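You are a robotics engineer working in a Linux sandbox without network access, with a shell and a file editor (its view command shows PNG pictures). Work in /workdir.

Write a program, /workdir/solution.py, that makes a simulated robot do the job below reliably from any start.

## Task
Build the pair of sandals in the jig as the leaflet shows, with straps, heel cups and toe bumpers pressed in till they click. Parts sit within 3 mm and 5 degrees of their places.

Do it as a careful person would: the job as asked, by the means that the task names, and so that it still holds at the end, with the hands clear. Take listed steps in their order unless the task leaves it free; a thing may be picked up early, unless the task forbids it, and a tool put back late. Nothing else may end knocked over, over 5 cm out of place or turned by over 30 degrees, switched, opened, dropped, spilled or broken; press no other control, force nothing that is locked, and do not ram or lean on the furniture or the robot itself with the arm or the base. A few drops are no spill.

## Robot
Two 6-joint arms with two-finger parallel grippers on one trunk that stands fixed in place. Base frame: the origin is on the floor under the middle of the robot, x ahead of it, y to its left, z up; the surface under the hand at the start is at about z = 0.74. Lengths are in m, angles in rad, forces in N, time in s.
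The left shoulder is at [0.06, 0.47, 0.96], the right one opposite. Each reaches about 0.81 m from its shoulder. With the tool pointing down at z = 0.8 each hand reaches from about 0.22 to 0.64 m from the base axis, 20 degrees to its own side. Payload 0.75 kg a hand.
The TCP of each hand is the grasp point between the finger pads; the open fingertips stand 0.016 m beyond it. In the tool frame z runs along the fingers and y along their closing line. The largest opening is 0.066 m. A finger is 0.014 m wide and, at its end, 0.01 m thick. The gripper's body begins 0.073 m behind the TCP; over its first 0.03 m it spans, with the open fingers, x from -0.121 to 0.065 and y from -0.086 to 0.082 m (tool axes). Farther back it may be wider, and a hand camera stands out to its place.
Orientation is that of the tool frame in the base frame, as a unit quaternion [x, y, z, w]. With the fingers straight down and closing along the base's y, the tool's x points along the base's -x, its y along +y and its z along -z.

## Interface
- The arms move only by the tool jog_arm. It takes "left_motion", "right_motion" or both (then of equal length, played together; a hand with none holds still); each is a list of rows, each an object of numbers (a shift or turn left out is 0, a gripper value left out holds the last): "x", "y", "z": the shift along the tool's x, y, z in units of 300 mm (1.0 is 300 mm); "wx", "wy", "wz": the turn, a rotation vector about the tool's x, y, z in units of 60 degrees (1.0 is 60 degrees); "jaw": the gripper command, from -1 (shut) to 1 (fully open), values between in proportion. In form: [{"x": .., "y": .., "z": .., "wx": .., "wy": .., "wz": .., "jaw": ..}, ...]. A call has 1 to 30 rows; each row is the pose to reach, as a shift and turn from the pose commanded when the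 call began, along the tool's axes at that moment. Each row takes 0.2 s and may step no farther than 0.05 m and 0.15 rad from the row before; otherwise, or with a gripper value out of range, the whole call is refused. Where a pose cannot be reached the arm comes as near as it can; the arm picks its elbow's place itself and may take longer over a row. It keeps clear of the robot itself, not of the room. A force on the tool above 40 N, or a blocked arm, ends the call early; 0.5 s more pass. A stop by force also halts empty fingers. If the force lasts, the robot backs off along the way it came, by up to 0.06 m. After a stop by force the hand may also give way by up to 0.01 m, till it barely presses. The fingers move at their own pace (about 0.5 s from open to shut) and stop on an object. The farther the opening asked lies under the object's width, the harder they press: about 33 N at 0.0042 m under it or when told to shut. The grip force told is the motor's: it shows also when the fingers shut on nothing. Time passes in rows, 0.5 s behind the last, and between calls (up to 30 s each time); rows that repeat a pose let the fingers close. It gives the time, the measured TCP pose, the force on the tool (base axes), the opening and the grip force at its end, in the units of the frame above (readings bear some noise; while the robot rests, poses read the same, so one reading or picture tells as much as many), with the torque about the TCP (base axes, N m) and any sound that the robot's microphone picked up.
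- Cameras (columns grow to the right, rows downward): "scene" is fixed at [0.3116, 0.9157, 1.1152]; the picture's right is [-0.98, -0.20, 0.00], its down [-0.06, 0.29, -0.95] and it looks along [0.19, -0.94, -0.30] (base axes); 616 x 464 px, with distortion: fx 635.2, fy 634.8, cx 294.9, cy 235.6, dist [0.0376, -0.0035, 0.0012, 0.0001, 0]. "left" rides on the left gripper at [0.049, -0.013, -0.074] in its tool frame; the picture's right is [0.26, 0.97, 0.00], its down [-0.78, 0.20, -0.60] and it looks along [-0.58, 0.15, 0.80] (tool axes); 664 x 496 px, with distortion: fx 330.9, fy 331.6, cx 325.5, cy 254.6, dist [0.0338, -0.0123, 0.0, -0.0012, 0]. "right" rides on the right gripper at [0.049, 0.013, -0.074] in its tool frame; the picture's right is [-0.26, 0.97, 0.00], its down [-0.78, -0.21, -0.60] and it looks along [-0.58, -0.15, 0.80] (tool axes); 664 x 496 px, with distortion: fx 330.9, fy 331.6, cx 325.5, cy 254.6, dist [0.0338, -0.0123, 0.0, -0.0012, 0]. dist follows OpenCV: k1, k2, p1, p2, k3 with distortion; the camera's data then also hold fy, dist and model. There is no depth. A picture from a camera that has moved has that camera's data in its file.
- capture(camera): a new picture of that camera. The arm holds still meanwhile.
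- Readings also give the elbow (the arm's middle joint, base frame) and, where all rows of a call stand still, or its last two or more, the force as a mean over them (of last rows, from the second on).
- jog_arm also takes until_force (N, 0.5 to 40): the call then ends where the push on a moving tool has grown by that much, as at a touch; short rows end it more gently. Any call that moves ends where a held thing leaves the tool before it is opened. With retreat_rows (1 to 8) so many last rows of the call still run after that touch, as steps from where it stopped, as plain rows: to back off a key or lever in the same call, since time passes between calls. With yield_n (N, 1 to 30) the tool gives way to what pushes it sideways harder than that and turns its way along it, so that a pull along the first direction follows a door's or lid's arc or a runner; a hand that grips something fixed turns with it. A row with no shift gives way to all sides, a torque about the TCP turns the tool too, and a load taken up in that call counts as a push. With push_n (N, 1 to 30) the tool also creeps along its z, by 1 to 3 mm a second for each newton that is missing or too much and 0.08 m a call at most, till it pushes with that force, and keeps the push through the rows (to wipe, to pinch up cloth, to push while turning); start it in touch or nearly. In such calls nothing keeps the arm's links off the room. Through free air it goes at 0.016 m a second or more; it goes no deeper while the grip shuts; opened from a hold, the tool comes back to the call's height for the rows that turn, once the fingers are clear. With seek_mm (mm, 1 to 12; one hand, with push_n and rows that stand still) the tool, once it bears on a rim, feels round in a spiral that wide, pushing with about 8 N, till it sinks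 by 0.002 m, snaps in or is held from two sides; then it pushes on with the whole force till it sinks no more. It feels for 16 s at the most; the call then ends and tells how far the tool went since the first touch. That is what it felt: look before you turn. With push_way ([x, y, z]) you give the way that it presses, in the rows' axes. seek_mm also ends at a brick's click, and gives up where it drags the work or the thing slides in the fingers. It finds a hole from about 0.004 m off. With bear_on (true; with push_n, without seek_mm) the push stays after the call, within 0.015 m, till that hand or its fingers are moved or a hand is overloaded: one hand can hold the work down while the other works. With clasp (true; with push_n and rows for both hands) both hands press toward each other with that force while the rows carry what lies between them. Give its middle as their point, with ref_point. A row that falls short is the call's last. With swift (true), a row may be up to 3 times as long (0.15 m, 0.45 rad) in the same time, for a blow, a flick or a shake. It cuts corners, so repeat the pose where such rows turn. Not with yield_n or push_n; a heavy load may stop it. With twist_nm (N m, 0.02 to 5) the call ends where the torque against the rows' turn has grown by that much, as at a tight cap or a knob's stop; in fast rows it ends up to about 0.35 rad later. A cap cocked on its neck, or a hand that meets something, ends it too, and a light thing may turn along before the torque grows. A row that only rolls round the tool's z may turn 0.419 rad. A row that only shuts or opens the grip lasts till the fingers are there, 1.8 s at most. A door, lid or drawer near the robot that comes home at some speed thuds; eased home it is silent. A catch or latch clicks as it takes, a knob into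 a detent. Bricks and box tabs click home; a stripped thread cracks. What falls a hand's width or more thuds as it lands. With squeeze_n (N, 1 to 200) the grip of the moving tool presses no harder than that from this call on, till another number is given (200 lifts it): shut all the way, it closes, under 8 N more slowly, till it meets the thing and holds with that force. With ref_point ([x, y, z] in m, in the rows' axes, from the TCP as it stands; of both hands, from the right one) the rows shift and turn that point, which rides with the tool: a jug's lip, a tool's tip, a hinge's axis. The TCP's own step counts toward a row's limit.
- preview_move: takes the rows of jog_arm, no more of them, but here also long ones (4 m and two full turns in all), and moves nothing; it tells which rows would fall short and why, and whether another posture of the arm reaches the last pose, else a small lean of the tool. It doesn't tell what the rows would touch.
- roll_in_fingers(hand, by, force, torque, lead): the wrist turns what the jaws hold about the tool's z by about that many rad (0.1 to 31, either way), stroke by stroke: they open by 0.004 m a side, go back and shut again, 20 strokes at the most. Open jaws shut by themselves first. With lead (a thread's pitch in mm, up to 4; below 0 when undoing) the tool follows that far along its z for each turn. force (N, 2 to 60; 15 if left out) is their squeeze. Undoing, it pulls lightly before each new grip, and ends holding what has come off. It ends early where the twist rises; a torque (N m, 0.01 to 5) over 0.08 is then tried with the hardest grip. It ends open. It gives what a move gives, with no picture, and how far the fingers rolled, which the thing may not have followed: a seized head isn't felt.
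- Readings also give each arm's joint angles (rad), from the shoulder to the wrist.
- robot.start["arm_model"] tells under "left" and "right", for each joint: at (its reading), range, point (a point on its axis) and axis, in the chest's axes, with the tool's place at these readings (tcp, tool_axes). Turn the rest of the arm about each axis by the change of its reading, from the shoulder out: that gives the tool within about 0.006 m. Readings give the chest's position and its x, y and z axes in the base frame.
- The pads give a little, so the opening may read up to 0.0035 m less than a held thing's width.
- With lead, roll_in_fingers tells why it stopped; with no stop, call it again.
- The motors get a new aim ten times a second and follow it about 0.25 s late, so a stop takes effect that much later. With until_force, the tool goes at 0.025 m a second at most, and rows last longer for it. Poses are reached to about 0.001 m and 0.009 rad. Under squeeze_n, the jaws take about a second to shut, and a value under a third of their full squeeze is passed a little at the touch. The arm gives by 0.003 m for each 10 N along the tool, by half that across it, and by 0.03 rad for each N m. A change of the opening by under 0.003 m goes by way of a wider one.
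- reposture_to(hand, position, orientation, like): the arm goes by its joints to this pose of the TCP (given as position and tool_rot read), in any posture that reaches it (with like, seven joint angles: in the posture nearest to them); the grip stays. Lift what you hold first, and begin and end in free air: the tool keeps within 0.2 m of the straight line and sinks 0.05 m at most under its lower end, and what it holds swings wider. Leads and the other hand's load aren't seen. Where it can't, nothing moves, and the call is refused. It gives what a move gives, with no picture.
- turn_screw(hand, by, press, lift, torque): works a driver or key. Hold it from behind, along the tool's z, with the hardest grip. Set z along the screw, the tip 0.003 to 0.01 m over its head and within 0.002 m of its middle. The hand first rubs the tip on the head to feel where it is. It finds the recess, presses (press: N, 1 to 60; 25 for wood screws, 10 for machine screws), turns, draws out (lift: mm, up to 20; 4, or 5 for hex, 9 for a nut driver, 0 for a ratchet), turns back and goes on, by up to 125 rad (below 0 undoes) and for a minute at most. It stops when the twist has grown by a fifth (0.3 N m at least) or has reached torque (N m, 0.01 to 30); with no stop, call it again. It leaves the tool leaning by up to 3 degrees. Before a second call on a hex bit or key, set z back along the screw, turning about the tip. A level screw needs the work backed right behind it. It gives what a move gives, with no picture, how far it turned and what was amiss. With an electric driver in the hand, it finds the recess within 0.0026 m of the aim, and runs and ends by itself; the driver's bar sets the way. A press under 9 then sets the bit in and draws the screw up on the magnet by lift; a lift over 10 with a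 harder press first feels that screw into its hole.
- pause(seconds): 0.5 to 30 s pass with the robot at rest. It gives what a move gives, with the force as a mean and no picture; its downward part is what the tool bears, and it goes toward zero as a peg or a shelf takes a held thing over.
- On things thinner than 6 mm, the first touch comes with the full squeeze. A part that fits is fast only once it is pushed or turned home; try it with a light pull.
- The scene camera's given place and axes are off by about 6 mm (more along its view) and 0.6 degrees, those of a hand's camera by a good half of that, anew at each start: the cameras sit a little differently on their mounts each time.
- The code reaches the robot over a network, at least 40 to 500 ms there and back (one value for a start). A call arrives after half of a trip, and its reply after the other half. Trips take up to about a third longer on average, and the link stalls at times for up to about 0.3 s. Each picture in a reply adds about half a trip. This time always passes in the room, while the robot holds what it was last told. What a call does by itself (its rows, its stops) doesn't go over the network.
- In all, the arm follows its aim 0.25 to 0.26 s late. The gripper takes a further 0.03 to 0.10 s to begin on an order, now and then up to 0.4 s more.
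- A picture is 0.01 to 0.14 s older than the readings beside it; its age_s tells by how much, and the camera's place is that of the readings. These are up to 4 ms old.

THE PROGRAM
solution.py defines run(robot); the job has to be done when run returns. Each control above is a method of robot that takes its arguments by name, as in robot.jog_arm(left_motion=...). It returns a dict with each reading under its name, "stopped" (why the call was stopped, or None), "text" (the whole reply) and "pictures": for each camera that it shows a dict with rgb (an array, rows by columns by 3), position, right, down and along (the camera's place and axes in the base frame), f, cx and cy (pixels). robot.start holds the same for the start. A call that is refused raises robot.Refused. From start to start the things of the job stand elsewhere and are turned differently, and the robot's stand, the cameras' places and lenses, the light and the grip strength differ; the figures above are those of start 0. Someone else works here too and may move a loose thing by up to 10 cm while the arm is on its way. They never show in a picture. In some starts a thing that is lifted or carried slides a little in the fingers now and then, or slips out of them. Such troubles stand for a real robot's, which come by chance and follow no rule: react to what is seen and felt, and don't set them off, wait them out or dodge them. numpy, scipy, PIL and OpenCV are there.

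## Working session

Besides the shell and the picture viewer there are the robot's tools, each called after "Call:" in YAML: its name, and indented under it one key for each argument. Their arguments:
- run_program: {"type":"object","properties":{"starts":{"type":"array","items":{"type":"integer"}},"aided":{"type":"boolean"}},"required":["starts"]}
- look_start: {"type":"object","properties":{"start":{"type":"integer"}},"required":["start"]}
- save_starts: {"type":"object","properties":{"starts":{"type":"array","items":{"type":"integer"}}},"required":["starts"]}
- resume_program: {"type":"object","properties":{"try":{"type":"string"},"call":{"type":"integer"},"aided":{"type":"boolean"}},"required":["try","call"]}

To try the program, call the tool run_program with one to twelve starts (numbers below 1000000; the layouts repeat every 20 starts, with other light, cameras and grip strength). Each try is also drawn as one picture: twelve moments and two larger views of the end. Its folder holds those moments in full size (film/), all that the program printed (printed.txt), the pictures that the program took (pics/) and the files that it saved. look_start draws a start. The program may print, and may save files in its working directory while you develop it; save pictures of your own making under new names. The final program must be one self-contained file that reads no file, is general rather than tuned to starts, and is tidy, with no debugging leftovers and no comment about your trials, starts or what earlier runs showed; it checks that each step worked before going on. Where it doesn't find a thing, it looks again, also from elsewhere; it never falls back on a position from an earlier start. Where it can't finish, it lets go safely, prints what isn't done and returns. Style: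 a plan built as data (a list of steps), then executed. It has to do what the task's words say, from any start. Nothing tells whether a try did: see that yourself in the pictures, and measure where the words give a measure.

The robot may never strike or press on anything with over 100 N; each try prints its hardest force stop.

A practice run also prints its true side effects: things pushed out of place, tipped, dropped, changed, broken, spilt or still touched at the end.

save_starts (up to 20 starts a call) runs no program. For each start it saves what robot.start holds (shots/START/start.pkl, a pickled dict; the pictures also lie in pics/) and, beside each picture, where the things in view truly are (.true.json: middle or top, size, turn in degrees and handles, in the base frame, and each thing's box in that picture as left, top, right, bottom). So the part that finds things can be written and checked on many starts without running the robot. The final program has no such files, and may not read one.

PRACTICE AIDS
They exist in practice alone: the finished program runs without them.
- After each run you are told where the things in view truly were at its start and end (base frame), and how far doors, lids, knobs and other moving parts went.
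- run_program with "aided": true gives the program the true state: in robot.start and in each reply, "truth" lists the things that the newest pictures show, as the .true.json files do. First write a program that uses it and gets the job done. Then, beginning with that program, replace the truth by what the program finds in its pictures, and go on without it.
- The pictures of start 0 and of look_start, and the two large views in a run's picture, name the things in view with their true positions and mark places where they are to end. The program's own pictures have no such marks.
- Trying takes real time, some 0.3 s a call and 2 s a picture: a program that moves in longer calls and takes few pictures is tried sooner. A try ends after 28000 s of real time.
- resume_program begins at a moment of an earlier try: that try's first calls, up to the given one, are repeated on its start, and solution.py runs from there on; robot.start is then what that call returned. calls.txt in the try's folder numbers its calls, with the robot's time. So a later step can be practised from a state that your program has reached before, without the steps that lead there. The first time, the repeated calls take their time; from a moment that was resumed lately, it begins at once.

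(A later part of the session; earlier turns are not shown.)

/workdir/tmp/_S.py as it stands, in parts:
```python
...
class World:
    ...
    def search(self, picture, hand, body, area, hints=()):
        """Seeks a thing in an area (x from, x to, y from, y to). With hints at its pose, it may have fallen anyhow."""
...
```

Call:
run_program:
  starts: [0,1,3,6,7,9,10,11,13,14,15,18]

```text
start 0: the program ran to its end; ended at 643 s after 275 calls; force stops 0; side effects: none; picture: runs/022_start0/film.png
truly, at the start (base frame, m): left outsole middle [0.487, 0.14, 0.746], turned -4.0 degrees; left footbed middle [0.445, 0.25, 0.746], turned -10.0 degrees; heel cushion middle [0.517, 0.38, 0.75], turned 15.0 degrees; ball cushion middle [0.579, 0.366, 0.75], turned 7.0 degrees; shank middle [0.464, 0.372, 0.747], turned -29.0 degrees; right outsole middle [0.482, -0.233, 0.746], turned -4.0 degrees; right footbed middle [0.48, -0.358, 0.746], turned 10.0 degrees; heel cushion middle [0.343, -0.425, 0.75], turned 29.0 degrees; ball cushion middle [0.455, -0.483, 0.75], turned 1.0 degrees; shank middle [0.467, -0.441, 0.747], turned 24.0 degrees; heel cup middle [0.64, -0.007, 0.77], turned 0.0 degrees; toe bumper middle [0.64, 0.076, 0.762], turned 0.0 degrees; instep strap middle [0.64, 0.159, 0.777], turned 0.0 degrees; middle strap middle [0.64, 0.242, 0.772], turned 0.0 degrees; toe strap middle [0.64, 0.325, 0.768], turned 0.0 degrees; heel cup middle [0.64, -0.093, 0.77], turned 0.0 degrees
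truly, at the end (base frame, m): left outsole middle [0.465, 0.01, 0.751], turned 0.0 degrees; left footbed middle [0.466, 0.012, 0.763], turned 1.0 degrees; heel cushion middle [0.517, 0.38, 0.75], turned 15.0 degrees; ball cushion middle [0.579, 0.366, 0.75], turned 7.0 degrees; shank middle [0.464, 0.372, 0.747], turned -29.0 degrees; right outsole middle [0.464, -0.109, 0.751], turned 0.0 degrees; right footbed middle [0.465, -0.109, 0.763], turned 1.0 degrees; heel cushion middle [0.343, -0.425, 0.75], turned 29.0 degrees; ball cushion middle [0.455, -0.483, 0.75], turned 1.0 degrees; shank middle [0.467, -0.441, 0.747], turned 24.0 degrees; heel cup middle [0.379, 0.012, 0.777], turned 1.0 degrees; toe bumper middle [0.64, 0.076, 0.762], turned 0.0 degrees; instep strap middle [0.64, 0.159, 0.777], turned 0.0 degrees; middle strap middle [0.64, 0.242, 0.772], turned 0.0 degrees; toe strap middle [0.64, 0.325, 0.768], turned 0.0 degrees; heel cup middle [0.378, -0.112, 0.777], turned 1.0 degrees
Trouble: the left heel cup is stuck. Trouble: the left heel cup is stuck. Trouble: the left heel cup is stuck. Trouble: the left heel cup is stuck. Both sandals are built.
calls 275 pics 76 real 886 cpu 94

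start 1: the program ran to its end; ended at 3124 s after 1859 calls; force stops 0; side effects: none; picture: runs/022_start1/film.png
truly, at the start (base frame, m): left outsole middle [0.469, 0.135, 0.746], turned 1.0 degrees; left footbed middle [0.428, 0.257, 0.746], turned 8.0 degrees; heel cushion middle [0.356, 0.366, 0.75], turned 2.0 degrees; ball cushion middle [0.415, 0.388, 0.75], turned 22.0 degrees; shank middle [0.585, 0.354, 0.747], turned -19.0 degrees; right outsole middle [0.451, -0.249, 0.746], turned 2.0 degrees; right footbed middle [0.438, -0.359, 0.746], turned 10.0 degrees; heel cushion middle [0.386, -0.485, 0.75], turned -12.0 degrees; ball cushion middle [0.437, -0.47, 0.75], turned 3.0 degrees; shank middle [0.557, -0.475, 0.747], turned 11.0 degrees; heel cup middle [0.64, -0.007, 0.77], turned 0.0 degrees; toe bumper middle [0.64, 0.076, 0.762], turned 0.0 degrees; instep strap middle [0.64, 0.159, 0.777], turned 0.0 degrees; middle strap middle [0.64, 0.242, 0.772], turned 0.0 degrees; toe strap middle [0.64, 0.325, 0.768], turned 0.0 degrees; heel cup middle [0.64, -0.093, 0.77], turned 0.0 degrees
truly, at the end (base frame, m): left outsole middle [0.465, 0.01, 0.751], turned 0.0 degrees; left footbed middle [0.465, 0.011, 0.763], turned 0.0 degrees; heel cushion middle [0.356, 0.366, 0.75], turned 2.0 degrees; ball cushion middle [0.415, 0.388, 0.75], turned 22.0 degrees; shank middle [0.585, 0.354, 0.747], turned -19.0 degrees; right outsole middle [0.465, -0.113, 0.755], turned -3.0 degrees; right footbed middle [0.48, -0.076, 0.763], turned 1.0 degrees; heel cushion middle [0.386, -0.485, 0.75], turned -12.0 degrees; ball cushion middle [0.437, -0.47, 0.75], turned 3.0 degrees; shank middle [0.557, -0.475, 0.747], turned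 11.0 degrees; heel cup middle [0.595, -0.051, 0.753], turned 5.0 degrees; toe bumper middle [0.639, 0.076, 0.762], turned -1.0 degrees; instep strap middle [0.64, 0.159, 0.777], turned 0.0 degrees; middle strap middle [0.64, 0.242, 0.772], turned 0.0 degrees; toe strap middle [0.64, 0.325, 0.768], turned 0.0 degrees; heel cup middle [0.391, -0.07, 0.777], turned 3.0 degrees
Trouble: the left heel cup will not go into its place. Trouble: the left heel cup will not go into its place. Trouble: the left heel cup will not go into its place. Trouble: the left heel cup will not go into its place. Trouble: the left heel cup will not go into its place. Not done: right footbed, left shank, right shank, left heel 
calls 1859 pics 406 real 3935 cpu 934

start 3: the program ran to its end; ended at 656 s after 256 calls; force stops 0; side effects: none; picture: runs/022_start3/film.png
truly, at the start (base frame, m): left outsole middle [0.492, 0.15, 0.746], turned -1.0 degrees; left footbed middle [0.443, 0.256, 0.746], turned 0.0 degrees; heel cushion middle [0.406, 0.362, 0.75], turned 16.0 degrees; ball cushion middle [0.451, 0.355, 0.75], turned 1.0 degrees; shank middle [0.5, 0.391, 0.747], turned 6.0 degrees; right outsole middle [0.437, -0.227, 0.746], turned 0.0 degrees; right footbed middle [0.434, -0.37, 0.746], turned -3.0 degrees; heel cushion middle [0.37, -0.441, 0.75], turned -4.0 degrees; ball cushion middle [0.415, -0.487, 0.75], turned 11.0 degrees; shank middle [0.529, -0.485, 0.747], turned -4.0 degrees; heel cup middle [0.64, -0.007, 0.77], turned 0.0 degrees; toe bumper middle [0.64, 0.076, 0.762], turned 0.0 degrees; instep strap middle [0.64, 0.159, 0.777], turned 0.0 degrees; middle strap middle [0.64, 0.242, 0.772], turned 0.0 degrees; toe strap middle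 [0.64, 0.325, 0.768], turned 0.0 degrees; heel cup middle [0.64, -0.093, 0.77], turned 0.0 degrees
truly, at the end (base frame, m): left outsole middle [0.465, 0.01, 0.751], turned 0.0 degrees; left footbed middle [0.464, 0.011, 0.763], turned 0.0 degrees; ball cushion middle [0.451, 0.355, 0.75], turned 1.0 degrees; shank middle [0.5, 0.391, 0.747], turned 6.0 degrees; right outsole middle [0.465, -0.109, 0.751], turned 0.0 degrees; right footbed middle [0.465, -0.109, 0.763], turned 0.0 degrees; heel cushion middle [0.37, -0.441, 0.75], turned -4.0 degrees; ball cushion middle [0.415, -0.487, 0.75], turned 11.0 degrees; shank middle [0.529, -0.485, 0.747], turned -4.0 degrees; heel cup middle [0.378, 0.012, 0.777], turned 0.0 degrees; toe bumper middle [0.64, 0.076, 0.762], turned 0.0 degrees; instep strap middle [0.64, 0.159, 0.777], turned 0.0 degrees; middle strap middle [0.64, 0.242, 0.772], turned 0.0 degrees; toe strap middle [0.64, 0.325, 0.768], turned 0.0 degrees; heel cup middle [0.379, -0.111, 0.777], turned -1.0 degrees; toe bumper middle [0.64, -0.176, 0.762], turned 0.0 degrees
Trouble: the left heel cup is stuck. Trouble: the left heel cup is stuck. Trouble: the left heel cup is stuck. Both sandals are built.
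calls 256 pics 74 real 1170 cpu 262

start 6: the program ran to its end; ended at 608 s after 253 calls; force stops 0; side effects: none; picture: runs/022_start6/film.png
truly, at the start (base frame, m): left outsole middle [0.429, 0.13, 0.746], turned -1.0 degrees; left footbed middle [0.458, 0.257, 0.746], turned -10.0 degrees; heel cushion middle [0.354, 0.383, 0.75], turned -20.0 degrees; ball cushion middle [0.424, 0.341, 0.75], turned -4.0 degrees; shank middle [0.483, 0.336, 0.747], turned -10.0 degrees; right outsole middle [0.458, -0.247, 0.746], turned 6.0 degrees; right footbed middle [0.459, -0.367, 0.746], turned 1.0 degrees; heel cushion middle [0.378, -0.457, 0.75], turned 15.0 degrees; ball cushion middle [0.441, -0.483, 0.75], turned -20.0 degrees; shank middle [0.463, -0.435, 0.747], turned -7.0 degrees; heel cup middle [0.64, -0.007, 0.77], turned 0.0 degrees; toe bumper middle [0.64, 0.076, 0.762], turned 0.0 degrees; instep strap middle [0.64, 0.159, 0.777], turned 0.0 degrees; middle strap middle [0.64, 0.242, 0.772], turned 0.0 degrees; toe strap middle [0.64, 0.325, 0.768], turned 0.0 degrees; heel cup middle [0.64, -0.093, 0.77], turned 0.0 degrees
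truly, at the end (base frame, m): left outsole middle [0.465, 0.009, 0.751], turned 0.0 degrees; left footbed middle [0.465, 0.009, 0.763], turned 0.0 degrees; heel cushion middle [0.354, 0.383, 0.75], turned -20.0 degrees; ball cushion middle [0.424, 0.341, 0.75], turned -4.0 degrees; shank middle [0.483, 0.336, 0.747], turned -10.0 degrees; right outsole middle [0.465, -0.11, 0.751], turned 0.0 degrees; right footbed middle [0.465, -0.11, 0.763], turned 0.0 degrees; heel cushion middle [0.378, -0.457, 0.75], turned 15.0 degrees; ball cushion middle [0.441, -0.483, 0.75], turned -20.0 degrees; shank middle [0.463, -0.435, 0.747], turned -7.0 degrees; heel cup middle [0.379, 0.011, 0.777], turned 0.0 degrees; toe bumper middle [0.64, 0.076, 0.762], turned 0.0 degrees; instep strap middle [0.64, 0.159, 0.777], turned 0.0 degrees; middle strap middle [0.64, 0.242, 0.772], turned 0.0 degrees; toe strap middle [0.64, 0.325, 0.768], turned 0.0 degrees; heel cup middle [0.379, -0.112, 0.777], turned 0.0 degrees
Trouble: the left heel cup is stuck. Trouble: the left heel cup is stuck. Trouble: the left heel cup slipped from the fingers. Both sandals are built.
calls 253 pics 71 real 916 cpu 126

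start 7: the program ran to its end; ended at 466 s after 197 calls; force stops 0; side effects: none; picture: runs/022_start7/film.png
truly, at the start (base frame, m): left outsole middle [0.469, 0.154, 0.746], turned 2.0 degrees; left footbed middle [0.444, 0.272, 0.746], turned -2.0 degrees; heel cushion middle [0.38, 0.354, 0.75], turned 39.0 degrees; ball cushion middle [0.452, 0.356, 0.75], turned -20.0 degrees; shank middle [0.558, 0.369, 0.747], turned -18.0 degrees; right outsole middle [0.5, -0.239, 0.746], turned 8.0 degrees; right footbed middle [0.426, -0.35, 0.746], turned 3.0 degrees; heel cushion middle [0.365, -0.44, 0.75], turned 24.0 degrees; ball cushion middle [0.501, -0.48, 0.75], turned -36.0 degrees; shank middle [0.589, -0.435, 0.747], turned 23.0 degrees; heel cup middle [0.64, -0.007, 0.77], turned 0.0 degrees; toe bumper middle [0.64, 0.076, 0.762], turned 0.0 degrees; instep strap middle [0.64, 0.159, 0.777], turned 0.0 degrees; middle strap middle [0.64, 0.242, 0.772], turned 0.0 degrees; toe strap middle [0.64, 0.325, 0.768], turned 0.0 degrees; heel cup middle [0.64, -0.093, 0.77], turned 0.0 degrees
truly, at the end (base frame, m): left outsole middle [0.465, 0.01, 0.751], turned 0.0 degrees; left footbed middle [0.466, 0.008, 0.763], turned -1.0 degrees; heel cushion middle [0.38, 0.354, 0.75], turned 39.0 degrees; ball cushion middle [0.452, 0.356, 0.75], turned -20.0 degrees; shank middle [0.558, 0.369, 0.747], turned -18.0 degrees; right outsole middle [0.464, -0.11, 0.751], turned 0.0 degrees; right footbed middle [0.465, -0.111, 0.763], turned 0.0 degrees; heel cushion middle [0.365, -0.44, 0.75], turned 24.0 degrees; ball cushion middle [0.501, -0.48, 0.75], turned -36.0 degrees; shank middle [0.589, -0.435, 0.747], turned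 23.0 degrees; heel cup middle [0.379, 0.012, 0.777], turned -1.0 degrees; toe bumper middle [0.64, 0.076, 0.762], turned 0.0 degrees; instep strap middle [0.64, 0.159, 0.777], turned 0.0 degrees; middle strap middle [0.64, 0.242, 0.772], turned 0.0 degrees; toe strap middle [0.64, 0.325, 0.768], turned 0.0 degrees; heel cup middle [0.378, -0.113, 0.777], turned 0.0 degrees
Both sandals are built.
calls 197 pics 54 real 802 cpu 103

start 9: the program ran to its end; ended at 1007 s after 376 calls; force stops 0; side effects: none; picture: runs/022_start9/film.png
truly, at the start (base frame, m): left outsole middle [0.46, 0.138, 0.746], turned 0.0 degrees; left footbed middle [0.492, 0.268, 0.746], turned -4.0 degrees; heel cushion middle [0.427, 0.387, 0.75], turned -26.0 degrees; ball cushion middle [0.352, 0.229, 0.75], turned 10.0 degrees; shank middle [0.488, 0.346, 0.747], turned -21.0 degrees; right outsole middle [0.461, -0.247, 0.746], turned 6.0 degrees; right footbed middle [0.436, -0.361, 0.746], turned 0.0 degrees; heel cushion middle [0.371, -0.467, 0.75], turned -35.0 degrees; ball cushion middle [0.434, -0.45, 0.75], turned 21.0 degrees; shank middle [0.574, -0.432, 0.747], turned -14.0 degrees; heel cup middle [0.64, -0.007, 0.77], turned 0.0 degrees; toe bumper middle [0.64, 0.076, 0.762], turned 0.0 degrees; instep strap middle [0.64, 0.159, 0.777], turned 0.0 degrees; middle strap middle [0.64, 0.242, 0.772], turned 0.0 degrees; toe strap middle [0.64, 0.325, 0.768], turned 0.0 degrees; heel cup middle [0.64, -0.093, 0.77], turned 0.0 degrees
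truly, at the end (base frame, m): left outsole middle [0.464, 0.01, 0.751], turned 0.0 degrees; left footbed middle [0.463, 0.012, 0.763], turned 0.0 degrees; heel cushion middle [0.427, 0.387, 0.75], turned -26.0 degrees; ball cushion middle [0.352, 0.229, 0.75], turned 10.0 degrees; shank middle [0.488, 0.346, 0.747], turned -21.0 degrees; right outsole middle [0.465, -0.11, 0.751], turned 0.0 degrees; right footbed middle [0.465, -0.108, 0.763], turned 1.0 degrees; heel cushion middle [0.371, -0.467, 0.75], turned -35.0 degrees; ball cushion middle [0.434, -0.45, 0.75], turned 21.0 degrees; shank middle [0.574, -0.432, 0.747], turned -14.0 degrees; heel cup middle [0.641, -0.007, 0.77], turned 0.0 degrees; toe bumper middle [0.64, 0.076, 0.762], turned 0.0 degrees; instep strap middle [0.64, 0.159, 0.777], turned 0.0 degrees; middle strap middle [0.64, 0.242, 0.772], turned 0.0 degrees; toe strap middle [0.64, 0.325, 0.768], turned 0.0 degrees; heel cup middle [0.378, -0.112, 0.777], turned 1.0 degrees
Trouble: the right hand did not get to the left heel cup. Trouble: the right hand did not get to the left heel cup. Trouble: the right hand did not get to the left heel cup. Trouble: the right hand did not get to the left heel cup. Trouble: the right hand did not get to the left heel cup. Not done: left shank, right shank, left heel cushion, right 
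calls 376 pics 101 real 1308 cpu 237

start 10: the program ran to its end; ended at 769 s after 311 calls; force stops 0; side effects: none; picture: runs/022_start10/film.png
truly, at the start (base frame, m): left outsole middle [0.511, 0.129, 0.746], turned 3.0 degrees; left footbed middle [0.48, 0.259, 0.746], turned 7.0 degrees; heel cushion middle [0.455, 0.357, 0.75], turned 4.0 degrees; ball cushion middle [0.501, 0.388, 0.75], turned -25.0 degrees; shank middle [0.585, 0.375, 0.747], turned 18.0 degrees; right outsole middle [0.433, -0.226, 0.746], turned -4.0 degrees; right footbed middle [0.451, -0.369, 0.746], turned 2.0 degrees; heel cushion middle [0.431, -0.47, 0.75], turned 5.0 degrees; ball cushion middle [0.539, -0.479, 0.75], turned 11.0 degrees; shank middle [0.482, -0.48, 0.747], turned 29.0 degrees; heel cup middle [0.64, -0.007, 0.77], turned 0.0 degrees; toe bumper middle [0.64, 0.076, 0.762], turned 0.0 degrees; instep strap middle [0.64, 0.159, 0.777], turned 0.0 degrees; middle strap middle [0.64, 0.242, 0.772], turned 0.0 degrees; toe strap middle [0.64, 0.325, 0.768], turned 0.0 degrees; heel cup middle [0.64, -0.093, 0.77], turned 0.0 degrees
truly, at the end (base frame, m): left outsole middle [0.465, 0.01, 0.751], turned 0.0 degrees; left footbed middle [0.465, 0.009, 0.763], turned 0.0 degrees; heel cushion middle [0.455, 0.357, 0.75], turned 4.0 degrees; ball cushion middle [0.501, 0.388, 0.75], turned -25.0 degrees; shank middle [0.585, 0.375, 0.747], turned 18.0 degrees; right outsole middle [0.465, -0.109, 0.751], turned 0.0 degrees; right footbed middle [0.465, -0.111, 0.763], turned -1.0 degrees; heel cushion middle [0.431, -0.47, 0.75], turned 5.0 degrees; ball cushion middle [0.539, -0.479, 0.75], turned 11.0 degrees; shank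 middle [0.482, -0.48, 0.747], turned 29.0 degrees; heel cup middle [0.379, 0.012, 0.777], turned -1.0 degrees; toe bumper middle [0.64, 0.076, 0.762], turned 0.0 degrees; instep strap middle [0.64, 0.159, 0.777], turned 0.0 degrees; middle strap middle [0.64, 0.242, 0.772], turned 0.0 degrees; toe strap middle [0.64, 0.325, 0.768], turned 0.0 degrees; heel cup middle [0.379, -0.111, 0.777], turned -1.0 degrees
Trouble: the right footbed slipped from the fingers. Trouble: the left heel cup slipped from the fingers. Trouble: the left heel cup is stuck. Trouble: the right hand did not get to the left heel cup. Both sandals are built.
calls 311 pics 88 real 1242 cpu 237

start 11: the program ran to its end; ended at 573 s after 255 calls; force stops 0; side effects: none; picture: runs/022_start11/film.png
truly, at the start (base frame, m): left outsole middle [0.423, 0.144, 0.746], turned -1.0 degrees; left footbed middle [0.442, 0.237, 0.746], turned -1.0 degrees; heel cushion middle [0.482, 0.393, 0.75], turned 12.0 degrees; ball cushion middle [0.439, 0.303, 0.75], turned 10.0 degrees; shank middle [0.544, 0.31, 0.747], turned 19.0 degrees; right outsole middle [0.502, -0.23, 0.746], turned 8.0 degrees; right footbed middle [0.444, -0.375, 0.746], turned -1.0 degrees; heel cushion middle [0.403, -0.483, 0.75], turned -21.0 degrees; ball cushion middle [0.498, -0.488, 0.75], turned 6.0 degrees; shank middle [0.59, -0.364, 0.747], turned -34.0 degrees; heel cup middle [0.64, -0.007, 0.77], turned 0.0 degrees; toe bumper middle [0.64, 0.076, 0.762], turned 0.0 degrees; instep strap middle [0.64, 0.159, 0.777], turned 0.0 degrees; middle strap middle [0.64, 0.242, 0.772], turned 0.0 degrees; toe strap middle [0.64, 0.325, 0.768], turned 0.0 degrees; heel cup middle [0.64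, -0.093, 0.77], turned 0.0 degrees
truly, at the end (base frame, m): left outsole middle [0.465, 0.01, 0.751], turned 0.0 degrees; left footbed middle [0.464, 0.012, 0.763], turned 0.0 degrees; heel cushion middle [0.482, 0.393, 0.75], turned 12.0 degrees; ball cushion middle [0.439, 0.303, 0.75], turned 10.0 degrees; shank middle [0.544, 0.31, 0.747], turned 19.0 degrees; right outsole middle [0.465, -0.11, 0.751], turned 0.0 degrees; right footbed middle [0.465, -0.111, 0.763], turned 0.0 degrees; heel cushion middle [0.403, -0.483, 0.75], turned -21.0 degrees; ball cushion middle [0.498, -0.488, 0.75], turned 6.0 degrees; shank middle [0.59, -0.364, 0.747], turned -34.0 degrees; heel cup middle [0.378, 0.013, 0.777], turned 0.0 degrees; toe bumper middle [0.64, 0.076, 0.762], turned 0.0 degrees; instep strap middle [0.64, 0.159, 0.777], turned 0.0 degrees; middle strap middle [0.64, 0.242, 0.772], turned 0.0 degrees; toe strap middle [0.64, 0.325, 0.768], turned 0.0 degrees; heel cup middle [0.379, -0.112, 0.777], turned 0.0 degrees
Trouble: the left heel cup slipped from the fingers. Trouble: the left heel cup is stuck. Trouble: the right hand did not get to the left heel cup. Trouble: the right hand did not get to the left heel cup. Both sandals are built.
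calls 255 pics 72 real 879 cpu 96

start 13: the program ran to its end; ended at 636 s after 245 calls; force stops 0; side effects: none; picture: runs/022_start13/film.png
truly, at the start (base frame, m): left outsole middle [0.494, 0.12, 0.746], turned 0.0 degrees; left footbed middle [0.479, 0.258, 0.746], turned -8.0 degrees; heel cushion middle [0.47, 0.383, 0.75], turned 24.0 degrees; ball cushion middle [0.402, 0.384, 0.75], turned -11.0 degrees; shank middle [0.505, 0.329, 0.747], turned 2.0 degrees; right outsole middle [0.491, -0.242, 0.746], turned 8.0 degrees; right footbed middle [0.454, -0.353, 0.746], turned 5.0 degrees; heel cushion middle [0.347, -0.449, 0.75], turned -14.0 degrees; ball cushion middle [0.431, -0.457, 0.75], turned 10.0 degrees; shank middle [0.581, -0.428, 0.747], turned 11.0 degrees; heel cup middle [0.64, -0.007, 0.77], turned 0.0 degrees; toe bumper middle [0.64, 0.076, 0.762], turned 0.0 degrees; instep strap middle [0.64, 0.159, 0.777], turned 0.0 degrees; middle strap middle [0.64, 0.242, 0.772], turned 0.0 degrees; toe strap middle [0.64, 0.325, 0.768], turned 0.0 degrees; heel cup middle [0.64, -0.093, 0.77], turned 0.0 degrees
truly, at the end (base frame, m): left outsole middle [0.465, 0.01, 0.751], turned 0.0 degrees; left footbed middle [0.465, 0.01, 0.763], turned 0.0 degrees; heel cushion middle [0.47, 0.383, 0.75], turned 24.0 degrees; shank middle [0.505, 0.329, 0.747], turned 2.0 degrees; right outsole middle [0.465, -0.11, 0.751], turned 0.0 degrees; right footbed middle [0.465, -0.111, 0.763], turned 0.0 degrees; heel cushion middle [0.347, -0.449, 0.75], turned -14.0 degrees; ball cushion middle [0.431, -0.457, 0.75], turned 10.0 degrees; shank middle [0.581, -0.428, 0.747], turned 11.0 degrees; heel cup middle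 [0.379, 0.012, 0.777], turned 0.0 degrees; toe bumper middle [0.64, 0.076, 0.762], turned 0.0 degrees; instep strap middle [0.64, 0.159, 0.777], turned 0.0 degrees; middle strap middle [0.64, 0.242, 0.772], turned 0.0 degrees; toe strap middle [0.64, 0.325, 0.768], turned 0.0 degrees; heel cup middle [0.378, -0.112, 0.777], turned 0.0 degrees; toe bumper middle [0.64, -0.176, 0.762], turned 0.0 degrees
Trouble: the left heel cup is stuck. Trouble: the left heel cup is stuck. Trouble: the left heel cup is stuck. Both sandals are built.
calls 245 pics 71 real 879 cpu 88

start 14: the program ran to its end; ended at 414 s after 200 calls; force stops 0; side effects: none; picture: runs/022_start14/film.png
truly, at the start (base frame, m): left outsole middle [0.471, 0.141, 0.746], turned -1.0 degrees; left footbed middle [0.46, 0.255, 0.746], turned 6.0 degrees; heel cushion middle [0.387, 0.351, 0.75], turned -1.0 degrees; ball cushion middle [0.476, 0.376, 0.75], turned -4.0 degrees; shank middle [0.544, 0.348, 0.747], turned -2.0 degrees; right outsole middle [0.489, -0.232, 0.746], turned -5.0 degrees; right footbed middle [0.477, -0.334, 0.746], turned -2.0 degrees; heel cushion middle [0.42, -0.465, 0.75], turned -28.0 degrees; ball cushion middle [0.475, -0.485, 0.75], turned -36.0 degrees; shank middle [0.577, -0.47, 0.747], turned -11.0 degrees; heel cup middle [0.64, -0.007, 0.77], turned 0.0 degrees; toe bumper middle [0.64, 0.076, 0.762], turned 0.0 degrees; instep strap middle [0.64, 0.159, 0.777], turned 0.0 degrees; middle strap middle [0.64, 0.242, 0.772], turned 0.0 degrees; toe strap middle [0.64, 0.325, 0.768], turned 0.0 degrees; heel cup middle [0.64, -0.093, 0.77], turned 0.0 degrees
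truly, at the end (base frame, m): left outsole middle [0.464, 0.01, 0.751], turned 0.0 degrees; left footbed middle [0.464, 0.009, 0.763], turned 0.0 degrees; heel cushion middle [0.387, 0.351, 0.75], turned -1.0 degrees; ball cushion middle [0.476, 0.376, 0.75], turned -4.0 degrees; shank middle [0.544, 0.348, 0.747], turned -2.0 degrees; right outsole middle [0.465, -0.11, 0.751], turned 0.0 degrees; right footbed middle [0.464, -0.11, 0.763], turned 0.0 degrees; heel cushion middle [0.42, -0.465, 0.75], turned -28.0 degrees; ball cushion middle [0.475, -0.485, 0.75], turned -36.0 degrees; shank middle [0.577, -0.47, 0.747], turned -11.0 degrees; heel cup middle [0.378, 0.012, 0.777], turned 0.0 degrees; toe bumper middle [0.64, 0.076, 0.762], turned 0.0 degrees; instep strap middle [0.64, 0.159, 0.777], turned 0.0 degrees; middle strap middle [0.64, 0.242, 0.772], turned 0.0 degrees; toe strap middle [0.64, 0.325, 0.768], turned 0.0 degrees; heel cup middle [0.378, -0.112, 0.777], turned 0.0 degrees
Both sandals are built.
calls 200 pics 57 real 629 cpu 59

start 15: the program ran to its end; ended at 491 s after 243 calls; force stops 0; side effects: none; picture: runs/022_start15/film.png
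truly, at the start (base frame, m): left outsole middle [0.481, 0.135, 0.746], turned -7.0 degrees; left footbed middle [0.501, 0.25, 0.746], turned 0.0 degrees; heel cushion middle [0.349, 0.36, 0.75], turned -21.0 degrees; ball cushion middle [0.429, 0.375, 0.75], turned 10.0 degrees; shank middle [0.566, 0.378, 0.747], turned 30.0 degrees; right outsole middle [0.492, -0.249, 0.746], turned 6.0 degrees; right footbed middle [0.501, -0.368, 0.746], turned 1.0 degrees; heel cushion middle [0.361, -0.403, 0.75], turned 30.0 degrees; ball cushion middle [0.444, -0.471, 0.75], turned -4.0 degrees; shank middle [0.531, -0.442, 0.747], turned -29.0 degrees; heel cup middle [0.64, -0.007, 0.77], turned 0.0 degrees; toe bumper middle [0.64, 0.076, 0.762], turned 0.0 degrees; instep strap middle [0.64, 0.159, 0.777], turned 0.0 degrees; middle strap middle [0.64, 0.242, 0.772], turned 0.0 degrees; toe strap middle [0.64, 0.325, 0.768], turned 0.0 degrees; heel cup middle [0.64, -0.093, 0.77], turned 0.0 degrees
truly, at the end (base frame, m): left outsole middle [0.465, 0.01, 0.751], turned 0.0 degrees; left footbed middle [0.465, 0.008, 0.763], turned -1.0 degrees; heel cushion middle [0.349, 0.36, 0.75], turned -21.0 degrees; ball cushion middle [0.429, 0.375, 0.75], turned 10.0 degrees; shank middle [0.566, 0.378, 0.747], turned 30.0 degrees; right outsole middle [0.465, -0.11, 0.751], turned 0.0 degrees; right footbed middle [0.465, -0.108, 0.763], turned 1.0 degrees; heel cushion middle [0.361, -0.403, 0.75], turned 30.0 degrees; ball cushion middle [0.444, -0.471, 0.75], turned -4.0 degrees; shank middle [0.531, -0.442, 0.747], turned -29.0 degrees; heel cup middle [0.378, 0.012, 0.777], turned 0.0 degrees; toe bumper middle [0.64, 0.076, 0.762], turned 0.0 degrees; instep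 strap middle [0.64, 0.159, 0.777], turned 0.0 degrees; middle strap middle [0.64, 0.242, 0.772], turned 0.0 degrees; heel cup middle [0.379, -0.112, 0.777], turned 1.0 degrees; toe bumper middle [0.64, -0.176, 0.762], turned 0.0 degrees
Trouble: the left heel cup is stuck. Trouble: the left heel cup is stuck. Both sandals are built.
calls 243 pics 68 real 757 cpu 76

start 18: the program ran to its end; ended at 1081 s after 312 calls; force stops 0; side effects: none; picture: runs/022_start18/film.png
truly, at the start (base frame, m): left outsole middle [0.493, 0.152, 0.746], turned -3.0 degrees; left footbed middle [0.488, 0.265, 0.746], turned 4.0 degrees; heel cushion middle [0.342, 0.258, 0.75], turned 2.0 degrees; ball cushion middle [0.453, 0.375, 0.75], turned 11.0 degrees; shank middle [0.564, 0.366, 0.747], turned 3.0 degrees; right outsole middle [0.453, -0.256, 0.746], turned 1.0 degrees; right footbed middle [0.428, -0.363, 0.746], turned -4.0 degrees; heel cushion middle [0.404, -0.493, 0.75], turned -11.0 degrees; ball cushion middle [0.464, -0.489, 0.75], turned -38.0 degrees; shank middle [0.491, -0.439, 0.747], turned 25.0 degrees; heel cup middle [0.64, -0.007, 0.77], turned 0.0 degrees; toe bumper middle [0.64, 0.076, 0.762], turned 0.0 degrees; instep strap middle [0.64, 0.159, 0.777], turned 0.0 degrees; middle strap middle [0.64, 0.242, 0.772], turned 0.0 degrees; toe strap middle [0.64, 0.325, 0.768], turned 0.0 degrees; heel cup middle [0.64, -0.093, 0.77], turned 0.0 degrees
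truly, at the end (base frame, m): left outsole middle [0.465, 0.01, 0.751], turned 0.0 degrees; left footbed middle [0.464, 0.012, 0.763], turned 0.0 degrees; heel cushion middle [0.342, 0.258, 0.75], turned 2.0 degrees; ball cushion middle [0.453, 0.375, 0.75], turned 11.0 degrees; shank middle [0.564, 0.366, 0.747], turned 3.0 degrees; right outsole middle [0.465, -0.11, 0.751], turned 0.0 degrees; right footbed middle [0.465, -0.11, 0.763], turned 0.0 degrees; heel cushion middle [0.404, -0.493, 0.75], turned -11.0 degrees; ball cushion middle [0.464, -0.489, 0.75], turned -38.0 degrees; shank middle [0.491, -0.439, 0.747], turned 25.0 degrees; heel cup middle [0.64, -0.008, 0.77], turned 0.0 degrees; toe bumper middle [0.64, 0.076, 0.762], turned 0.0 degrees; instep strap middle [0.64, 0.159, 0.777], turned 0.0 degrees; middle strap middle [0.64, 0.242, 0.772], turned 0.0 degrees; toe strap middle [0.64, 0.325, 0.768], turned 0.0 degrees; heel cup middle [0.378, -0.112, 0.777], turned 0.0 degrees
Trouble: the right hand did not get to the left heel cup. Trouble: the right hand did not get to the left heel cup. Trouble: the right hand did not get to the left heel cup. Trouble: the right hand did not get to the left heel cup. Trouble: the right hand did not get to the left heel cup. Not done: left shank, right shank, left heel cushion, right 
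calls 312 pics 90 real 1935 cpu 604
```

```bash
cd /workdir; for s in 0 3 6 7 9 10 11 13 14 15 18 1; do echo "== $s"; n=$(grep -n "STEP cycle" runs/022_start$s/log.txt | head -1 | cut -d: -f1); tail -n +$n runs/022_start$s/log.txt | python -c "
import sys,re
out=''
for l in sys.stdin:
    l=re.sub(r'^\[\d+\] ','',l.strip()); w=l.split()
    if w[0]=='plan': out+='\n '+w[4][0]+re.search(r'\] (\(.*?\))',l).group(1)+re.search(r'\[(.*?)\]',l).group(1).split()[4]
    elif w[0]=='reach': out+=' r%s'%l.replace('[',' ').split()[3]
    elif w[0]=='gap': out+=' gap%.1f'%(float(w[1])*1e3)
    elif w[0]=='held': out+=' held'+','.join(l.split('[')[1].split()[:3])
    elif w[0]=='drawn': out+=' drawn'+','.join(l.split('[')[1].replace(']','').split()[:3])
    elif w[0]=='blocked': out+=' B'
    elif w[0]=='Trouble:': out+=' T:'+w[-1]
    elif w[0]=='back': out+=' back'
    elif w[0]=='placed': out+=' placed'+w[-1]
print('\n'.join(out.split('\n')[1:8]))
" | cut -c1-150; done
```

```text
== 0
 r(58, 3)45. r0.2 gap6.6 held0.8,4.,2.5 drawn0.1,-5.8,14.7 T:stuck.
 r(58, 0)45. r1.2 r0.9 gap7.2 held-0.1,-0.7,0.8 drawn-0.3,-2.,22.7 placed1 back
 r(58, 0)45. r6.2 r-1. gap7.9 held-1.3,-0.3,-0.3 drawn0.,-0.6,25.6 placed1 back
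 r(58, 0)45. r-1.2 gap7.0 held0.7,0.9,-0.6 drawn-2.3,-5.4,3.9 T:stuck.
 r(58, 0)45. r0.7 gap7.4 held0.,0.,1.1 drawn-2.4,-5.5,4.5 T:stuck.
 r(58, 0)45. r1.8 r1.4 gap6.5 held0.5,0.6,1. drawn-2.3,-4.9,5.1 T:stuck.
 r(58, 0)45. r2.3 r2.8 r-0.4 gap7.8 held-0.2,-0.9,-1.5 drawn0.8,0.6,32.6 placed1 back
== 3
 r(58, 3)45. r2.1 r0.9 gap6.6 held0.1,2.6,0.3 drawn-0.6,-0.3,26.6 placed1 back
 r(58, 3)45. r0.9 gap6.5 held0.4,0.7,0.6 drawn-1.7,0.7,27.5 placed1 back
 r(58, 3)45. r1.3 r1.9 gap6.7 held-0.9,0.1,-0.5 drawn-1.,1.6,24.3 placed1 back
 r(55, 0)45.
 r(55, 0)45. r2.5 r-2.5 r-0.2 gap7.3 held0.6,0.4,-0.6 drawn-3.,-4.8,3.2 T:stuck.
 r(55, 0)45.
 r(55, 0)45. r1.1 gap6.6 held1.4,0.9,0.8 drawn-1.6,-3.8,3.5 T:stuck.
== 6
 r(61, 0)45. r5.4 r-0.7 gap7.1 held1.1,0.3,0.1 drawn-4.,-3.4,3.1 T:stuck.
 r(61, 0)45. r1.1 gap7.0 held1.1,0.5,-0.1 drawn-2.1,-5.2,2.6 T:stuck.
 r(58, 3)45. r6.2 r-0.4 gap6.4 held-0.1,-0.3,-0.1 drawn-1.6,1.3,27.3 placed1 back
 r(58, 3)45. r-0.4 gap6.5 held0.4,1.6,0.5 drawn-0.2,-2.6,17.9 placed1 back
 r(58, 3)45. r0.5 gap8.2 held0.,-0.4,-1.6 T:fingers.
 r(58, 3)45. r1.2 r0.4 gap5.9 held0.8,1.9,0.3 drawn-0.8,-1.,26. placed1 back
 r(55, 0)45.
== 7
 r(58, 3)45. r5.4 r2.3 r-1.4 gap6.3 held-0.1,0.3,0.3 drawn-0.8,0.4,26. placed1 back
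 r(58, 3)45. r2.9 r0.6 gap6.2 held-0.2,2.,2.6 drawn-0.5,0.5,22.6 placed1 back
 r(58, 3)45. r0.4 gap6.9 held-0.2,-0.,0.2 drawn-1.2,0.8,22.8 placed1 back
 r(52, 3)45.
 r(52, 3)45. r1.8 r0. gap6.2 held-0.9,-0.4,-0.6 drawn-2.,0.2,25.6 placed2
== 9
 r(55, 0)45. r3.6 r-0.8 gap6.6 held1.2,0.9,0.5 drawn-3.8,-3.9,4.1 T:stuck.
 r(55, 0)45. r4.6 r1. gap6.4 held0.5,0.4,1.3 drawn-3.2,-3.8,4.8 T:stuck.
 r(55, 0)45. r0.3 gap7.0 held1.3,1.2,0.5 drawn-2.,-4.2,5. T:stuck.
 r(55, 0)45. r2.1 r2.6 r-0.5 gap6.9 held0.5,0.4,0.2 drawn-2.4,-3.9,4.7 T:stuck.
 r(55, 0)45. r1.8 r1.9 r0.9 r-0.1 gap7.5 held-0.2,-0.6,-1. drawn-0.4,3.,36.6 placed1 back
 r(61, 0)50. r1.5 gap7.7 held-0.3,1.4,0.3 drawn-1.9,-5.1,4.9 T:stuck.
 r(61, 0)50. r0.2 gap8.2 held0.4,0.6,0.4 drawn1.2,1.6,35.5 placed1 back
== 10
 r(58, 3)45.
 r(58, 3)45. r4.1 r3.7 r1.1 gap6.3 held1.,1.8,2.5 drawn-2.,0.2,25.1 placed1 back
 r(58, 3)45. r0.5 gap6.2 held0.8,1.2,2.2 T:fingers.
 r(58, 3)45. r1. gap6.2 held0.6,0.7,1. drawn-2.8,-5.4,4. T:stuck.
 r(58, 3)45. r2.6 r2. r2.9 r0.4 gap6.3 held0.4,0.7,0.1 drawn-2.8,-0.9,24.5 placed1 back
 r(58, 3)45. r1.7 gap6.8 held0.6,0.5,1.5 drawn-1.2,1.4,26.3 placed1 back
 r(52, 3)45.
== 11
 r(58, 0)45. r2.7 r3.3 r-1.7 gap6.9 held0.9,0.4,0.2 drawn-0.,-0.6,29. placed1 back
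 r(58, 0)45. r-1.6 gap7.1 held0.5,0.8,0.7 T:fingers.
 r(58, 0)45. r1.3 r1.4 gap7.1 held0.9,1.,2.6 drawn0.5,-2.5,25.8 placed1 back
 r(58, 0)45. r5.6 r1.3 gap6.8 held0.9,0.8,1.7 drawn-2.4,-4.9,4.7 T:stuck.
 r(58, 0)45. r2.2 r-1.5 gap8.0 held0.9,-0.1,-2.4 drawn-0.5,0.6,28.5 placed1 back
 r(52, 3)45. r4.6 r6.2 T:cup.
 r(52, 3)45. r7.1 r5.8 T:cup.
== 13
 r(55, 0)45. r5.4 r1.3 gap6.4 held1.,1.,2.3 drawn-2.8,-5.3,5.3 T:stuck.
 r(55, 0)45. r-1.6 gap7.6 held0.2,0.,-1.2 drawn0.3,0.3,29.3 placed1 back
 r(55, 0)45. r1.1 gap7.3 held0.4,1.8,1.3 drawn-1.5,-0.6,25.6 placed1 back
 r(55, 0)45. r0.6 gap6.8 held0.4,1.8,1.9 drawn-3.5,-4.6,5. T:stuck.
 r(55, 0)45. r2. r-2.2 r2.6 gap7.9 held1.8,0.4,1.3 drawn-0.1,1.,29.1 placed1 back
 r(52, 0)45. r1.5 r-1.2 gap7.0 held0.7,1.9,1.3 drawn-2.4,-6.1,5.5 T:stuck.
 r(52, 0)45. r-0.9 gap6.5 held0.5,0.,-0.3 drawn0.8,0.,31.2 placed2
== 14
 r(58, 0)45. r0.9 gap7.4 held-0.5,1.6,0.6 drawn-0.5,-0.7,27. placed1 back
 r(58, 0)45. r1.6 gap7.1 held0.,0.3,1.3 drawn-1.4,-0.2,25.1 B placed1 back
 r(58, 0)45. r2.5 r0.3 gap7.3 held0.1,0.3,-0.1 drawn-1.4,0.4,25.3 placed1 back
 r(52, 3)45. r1.6 r-0.4 gap6.4 held0.2,0.7,0.5 drawn-0.2,-0.1,27.4 placed1
== 15
 r(55, 0)45. r4.7 r0.8 gap6.7 held0.8,0.9,1.1 drawn-3.5,-5.1,3. T:stuck.
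 r(55, 0)45. r3. r1.1 gap7.3 held0.2,0.1,-1.7 drawn0.1,-0.3,26.6 placed1 back
 r(55, 0)45. r-1.4 gap7.2 held0.4,0.8,-0.5 drawn-0.1,-0.9,27.2 placed1 back
 r(55, 0)45. r-1.3 gap7.0 held1.2,1.3,-1.7 drawn-2.,-6.3,5.5 T:stuck.
 r(55, 0)45. r6.9 r2. gap7.0 held0.1,-0.1,1.6 drawn0.9,0.8,31.7 placed1 back
 r(52, 0)45. r0.9 r-1.7 gap7.6 held-0.1,-0.6,-2.5 drawn-0.9,-0.3,29.1 placed2
== 18
 r(58, 3)45.
 r(58, 3)45. r2.9 r0.5 gap6.3 held0.4,2.7,3.7 T:fingers.
 r(58, 3)45.
 r(58, 3)45. r4.9 r2.4 r-0.6 gap6.4 held0.1,0.2,0.8 T:fingers.
 r(58, 3)45.
 r(58, 3)45. r2. r-0.5 gap6.4 held0.5,0.8,0.6 drawn-2.2,0.9,25.1 placed1 back
 r(58, 3)45.
== 1
 r(55, 3)45. r5.1 r0.3 gap6.1 held0.5,2.2,2.9 drawn-1.7,-0.7,26.3 placed1 back
 r(55, 3)45. r-0.2 gap6.6 held1.2,1.2,-0.1 drawn-2.8,-1.3,23.5 placed1 back
 r(61, 0)50. r2.1 r4.9 r3.2 T:cup.
 r(61, 0)50. r1.1 gap8.0 held0.6,0.4,1.8 drawn-2.6,1.7,26.6 T:rack. placed1 T:seen. T:one.
 r(67, 0)-6.
 r(67, 0)-6.
 r(67, 0)-6.
```

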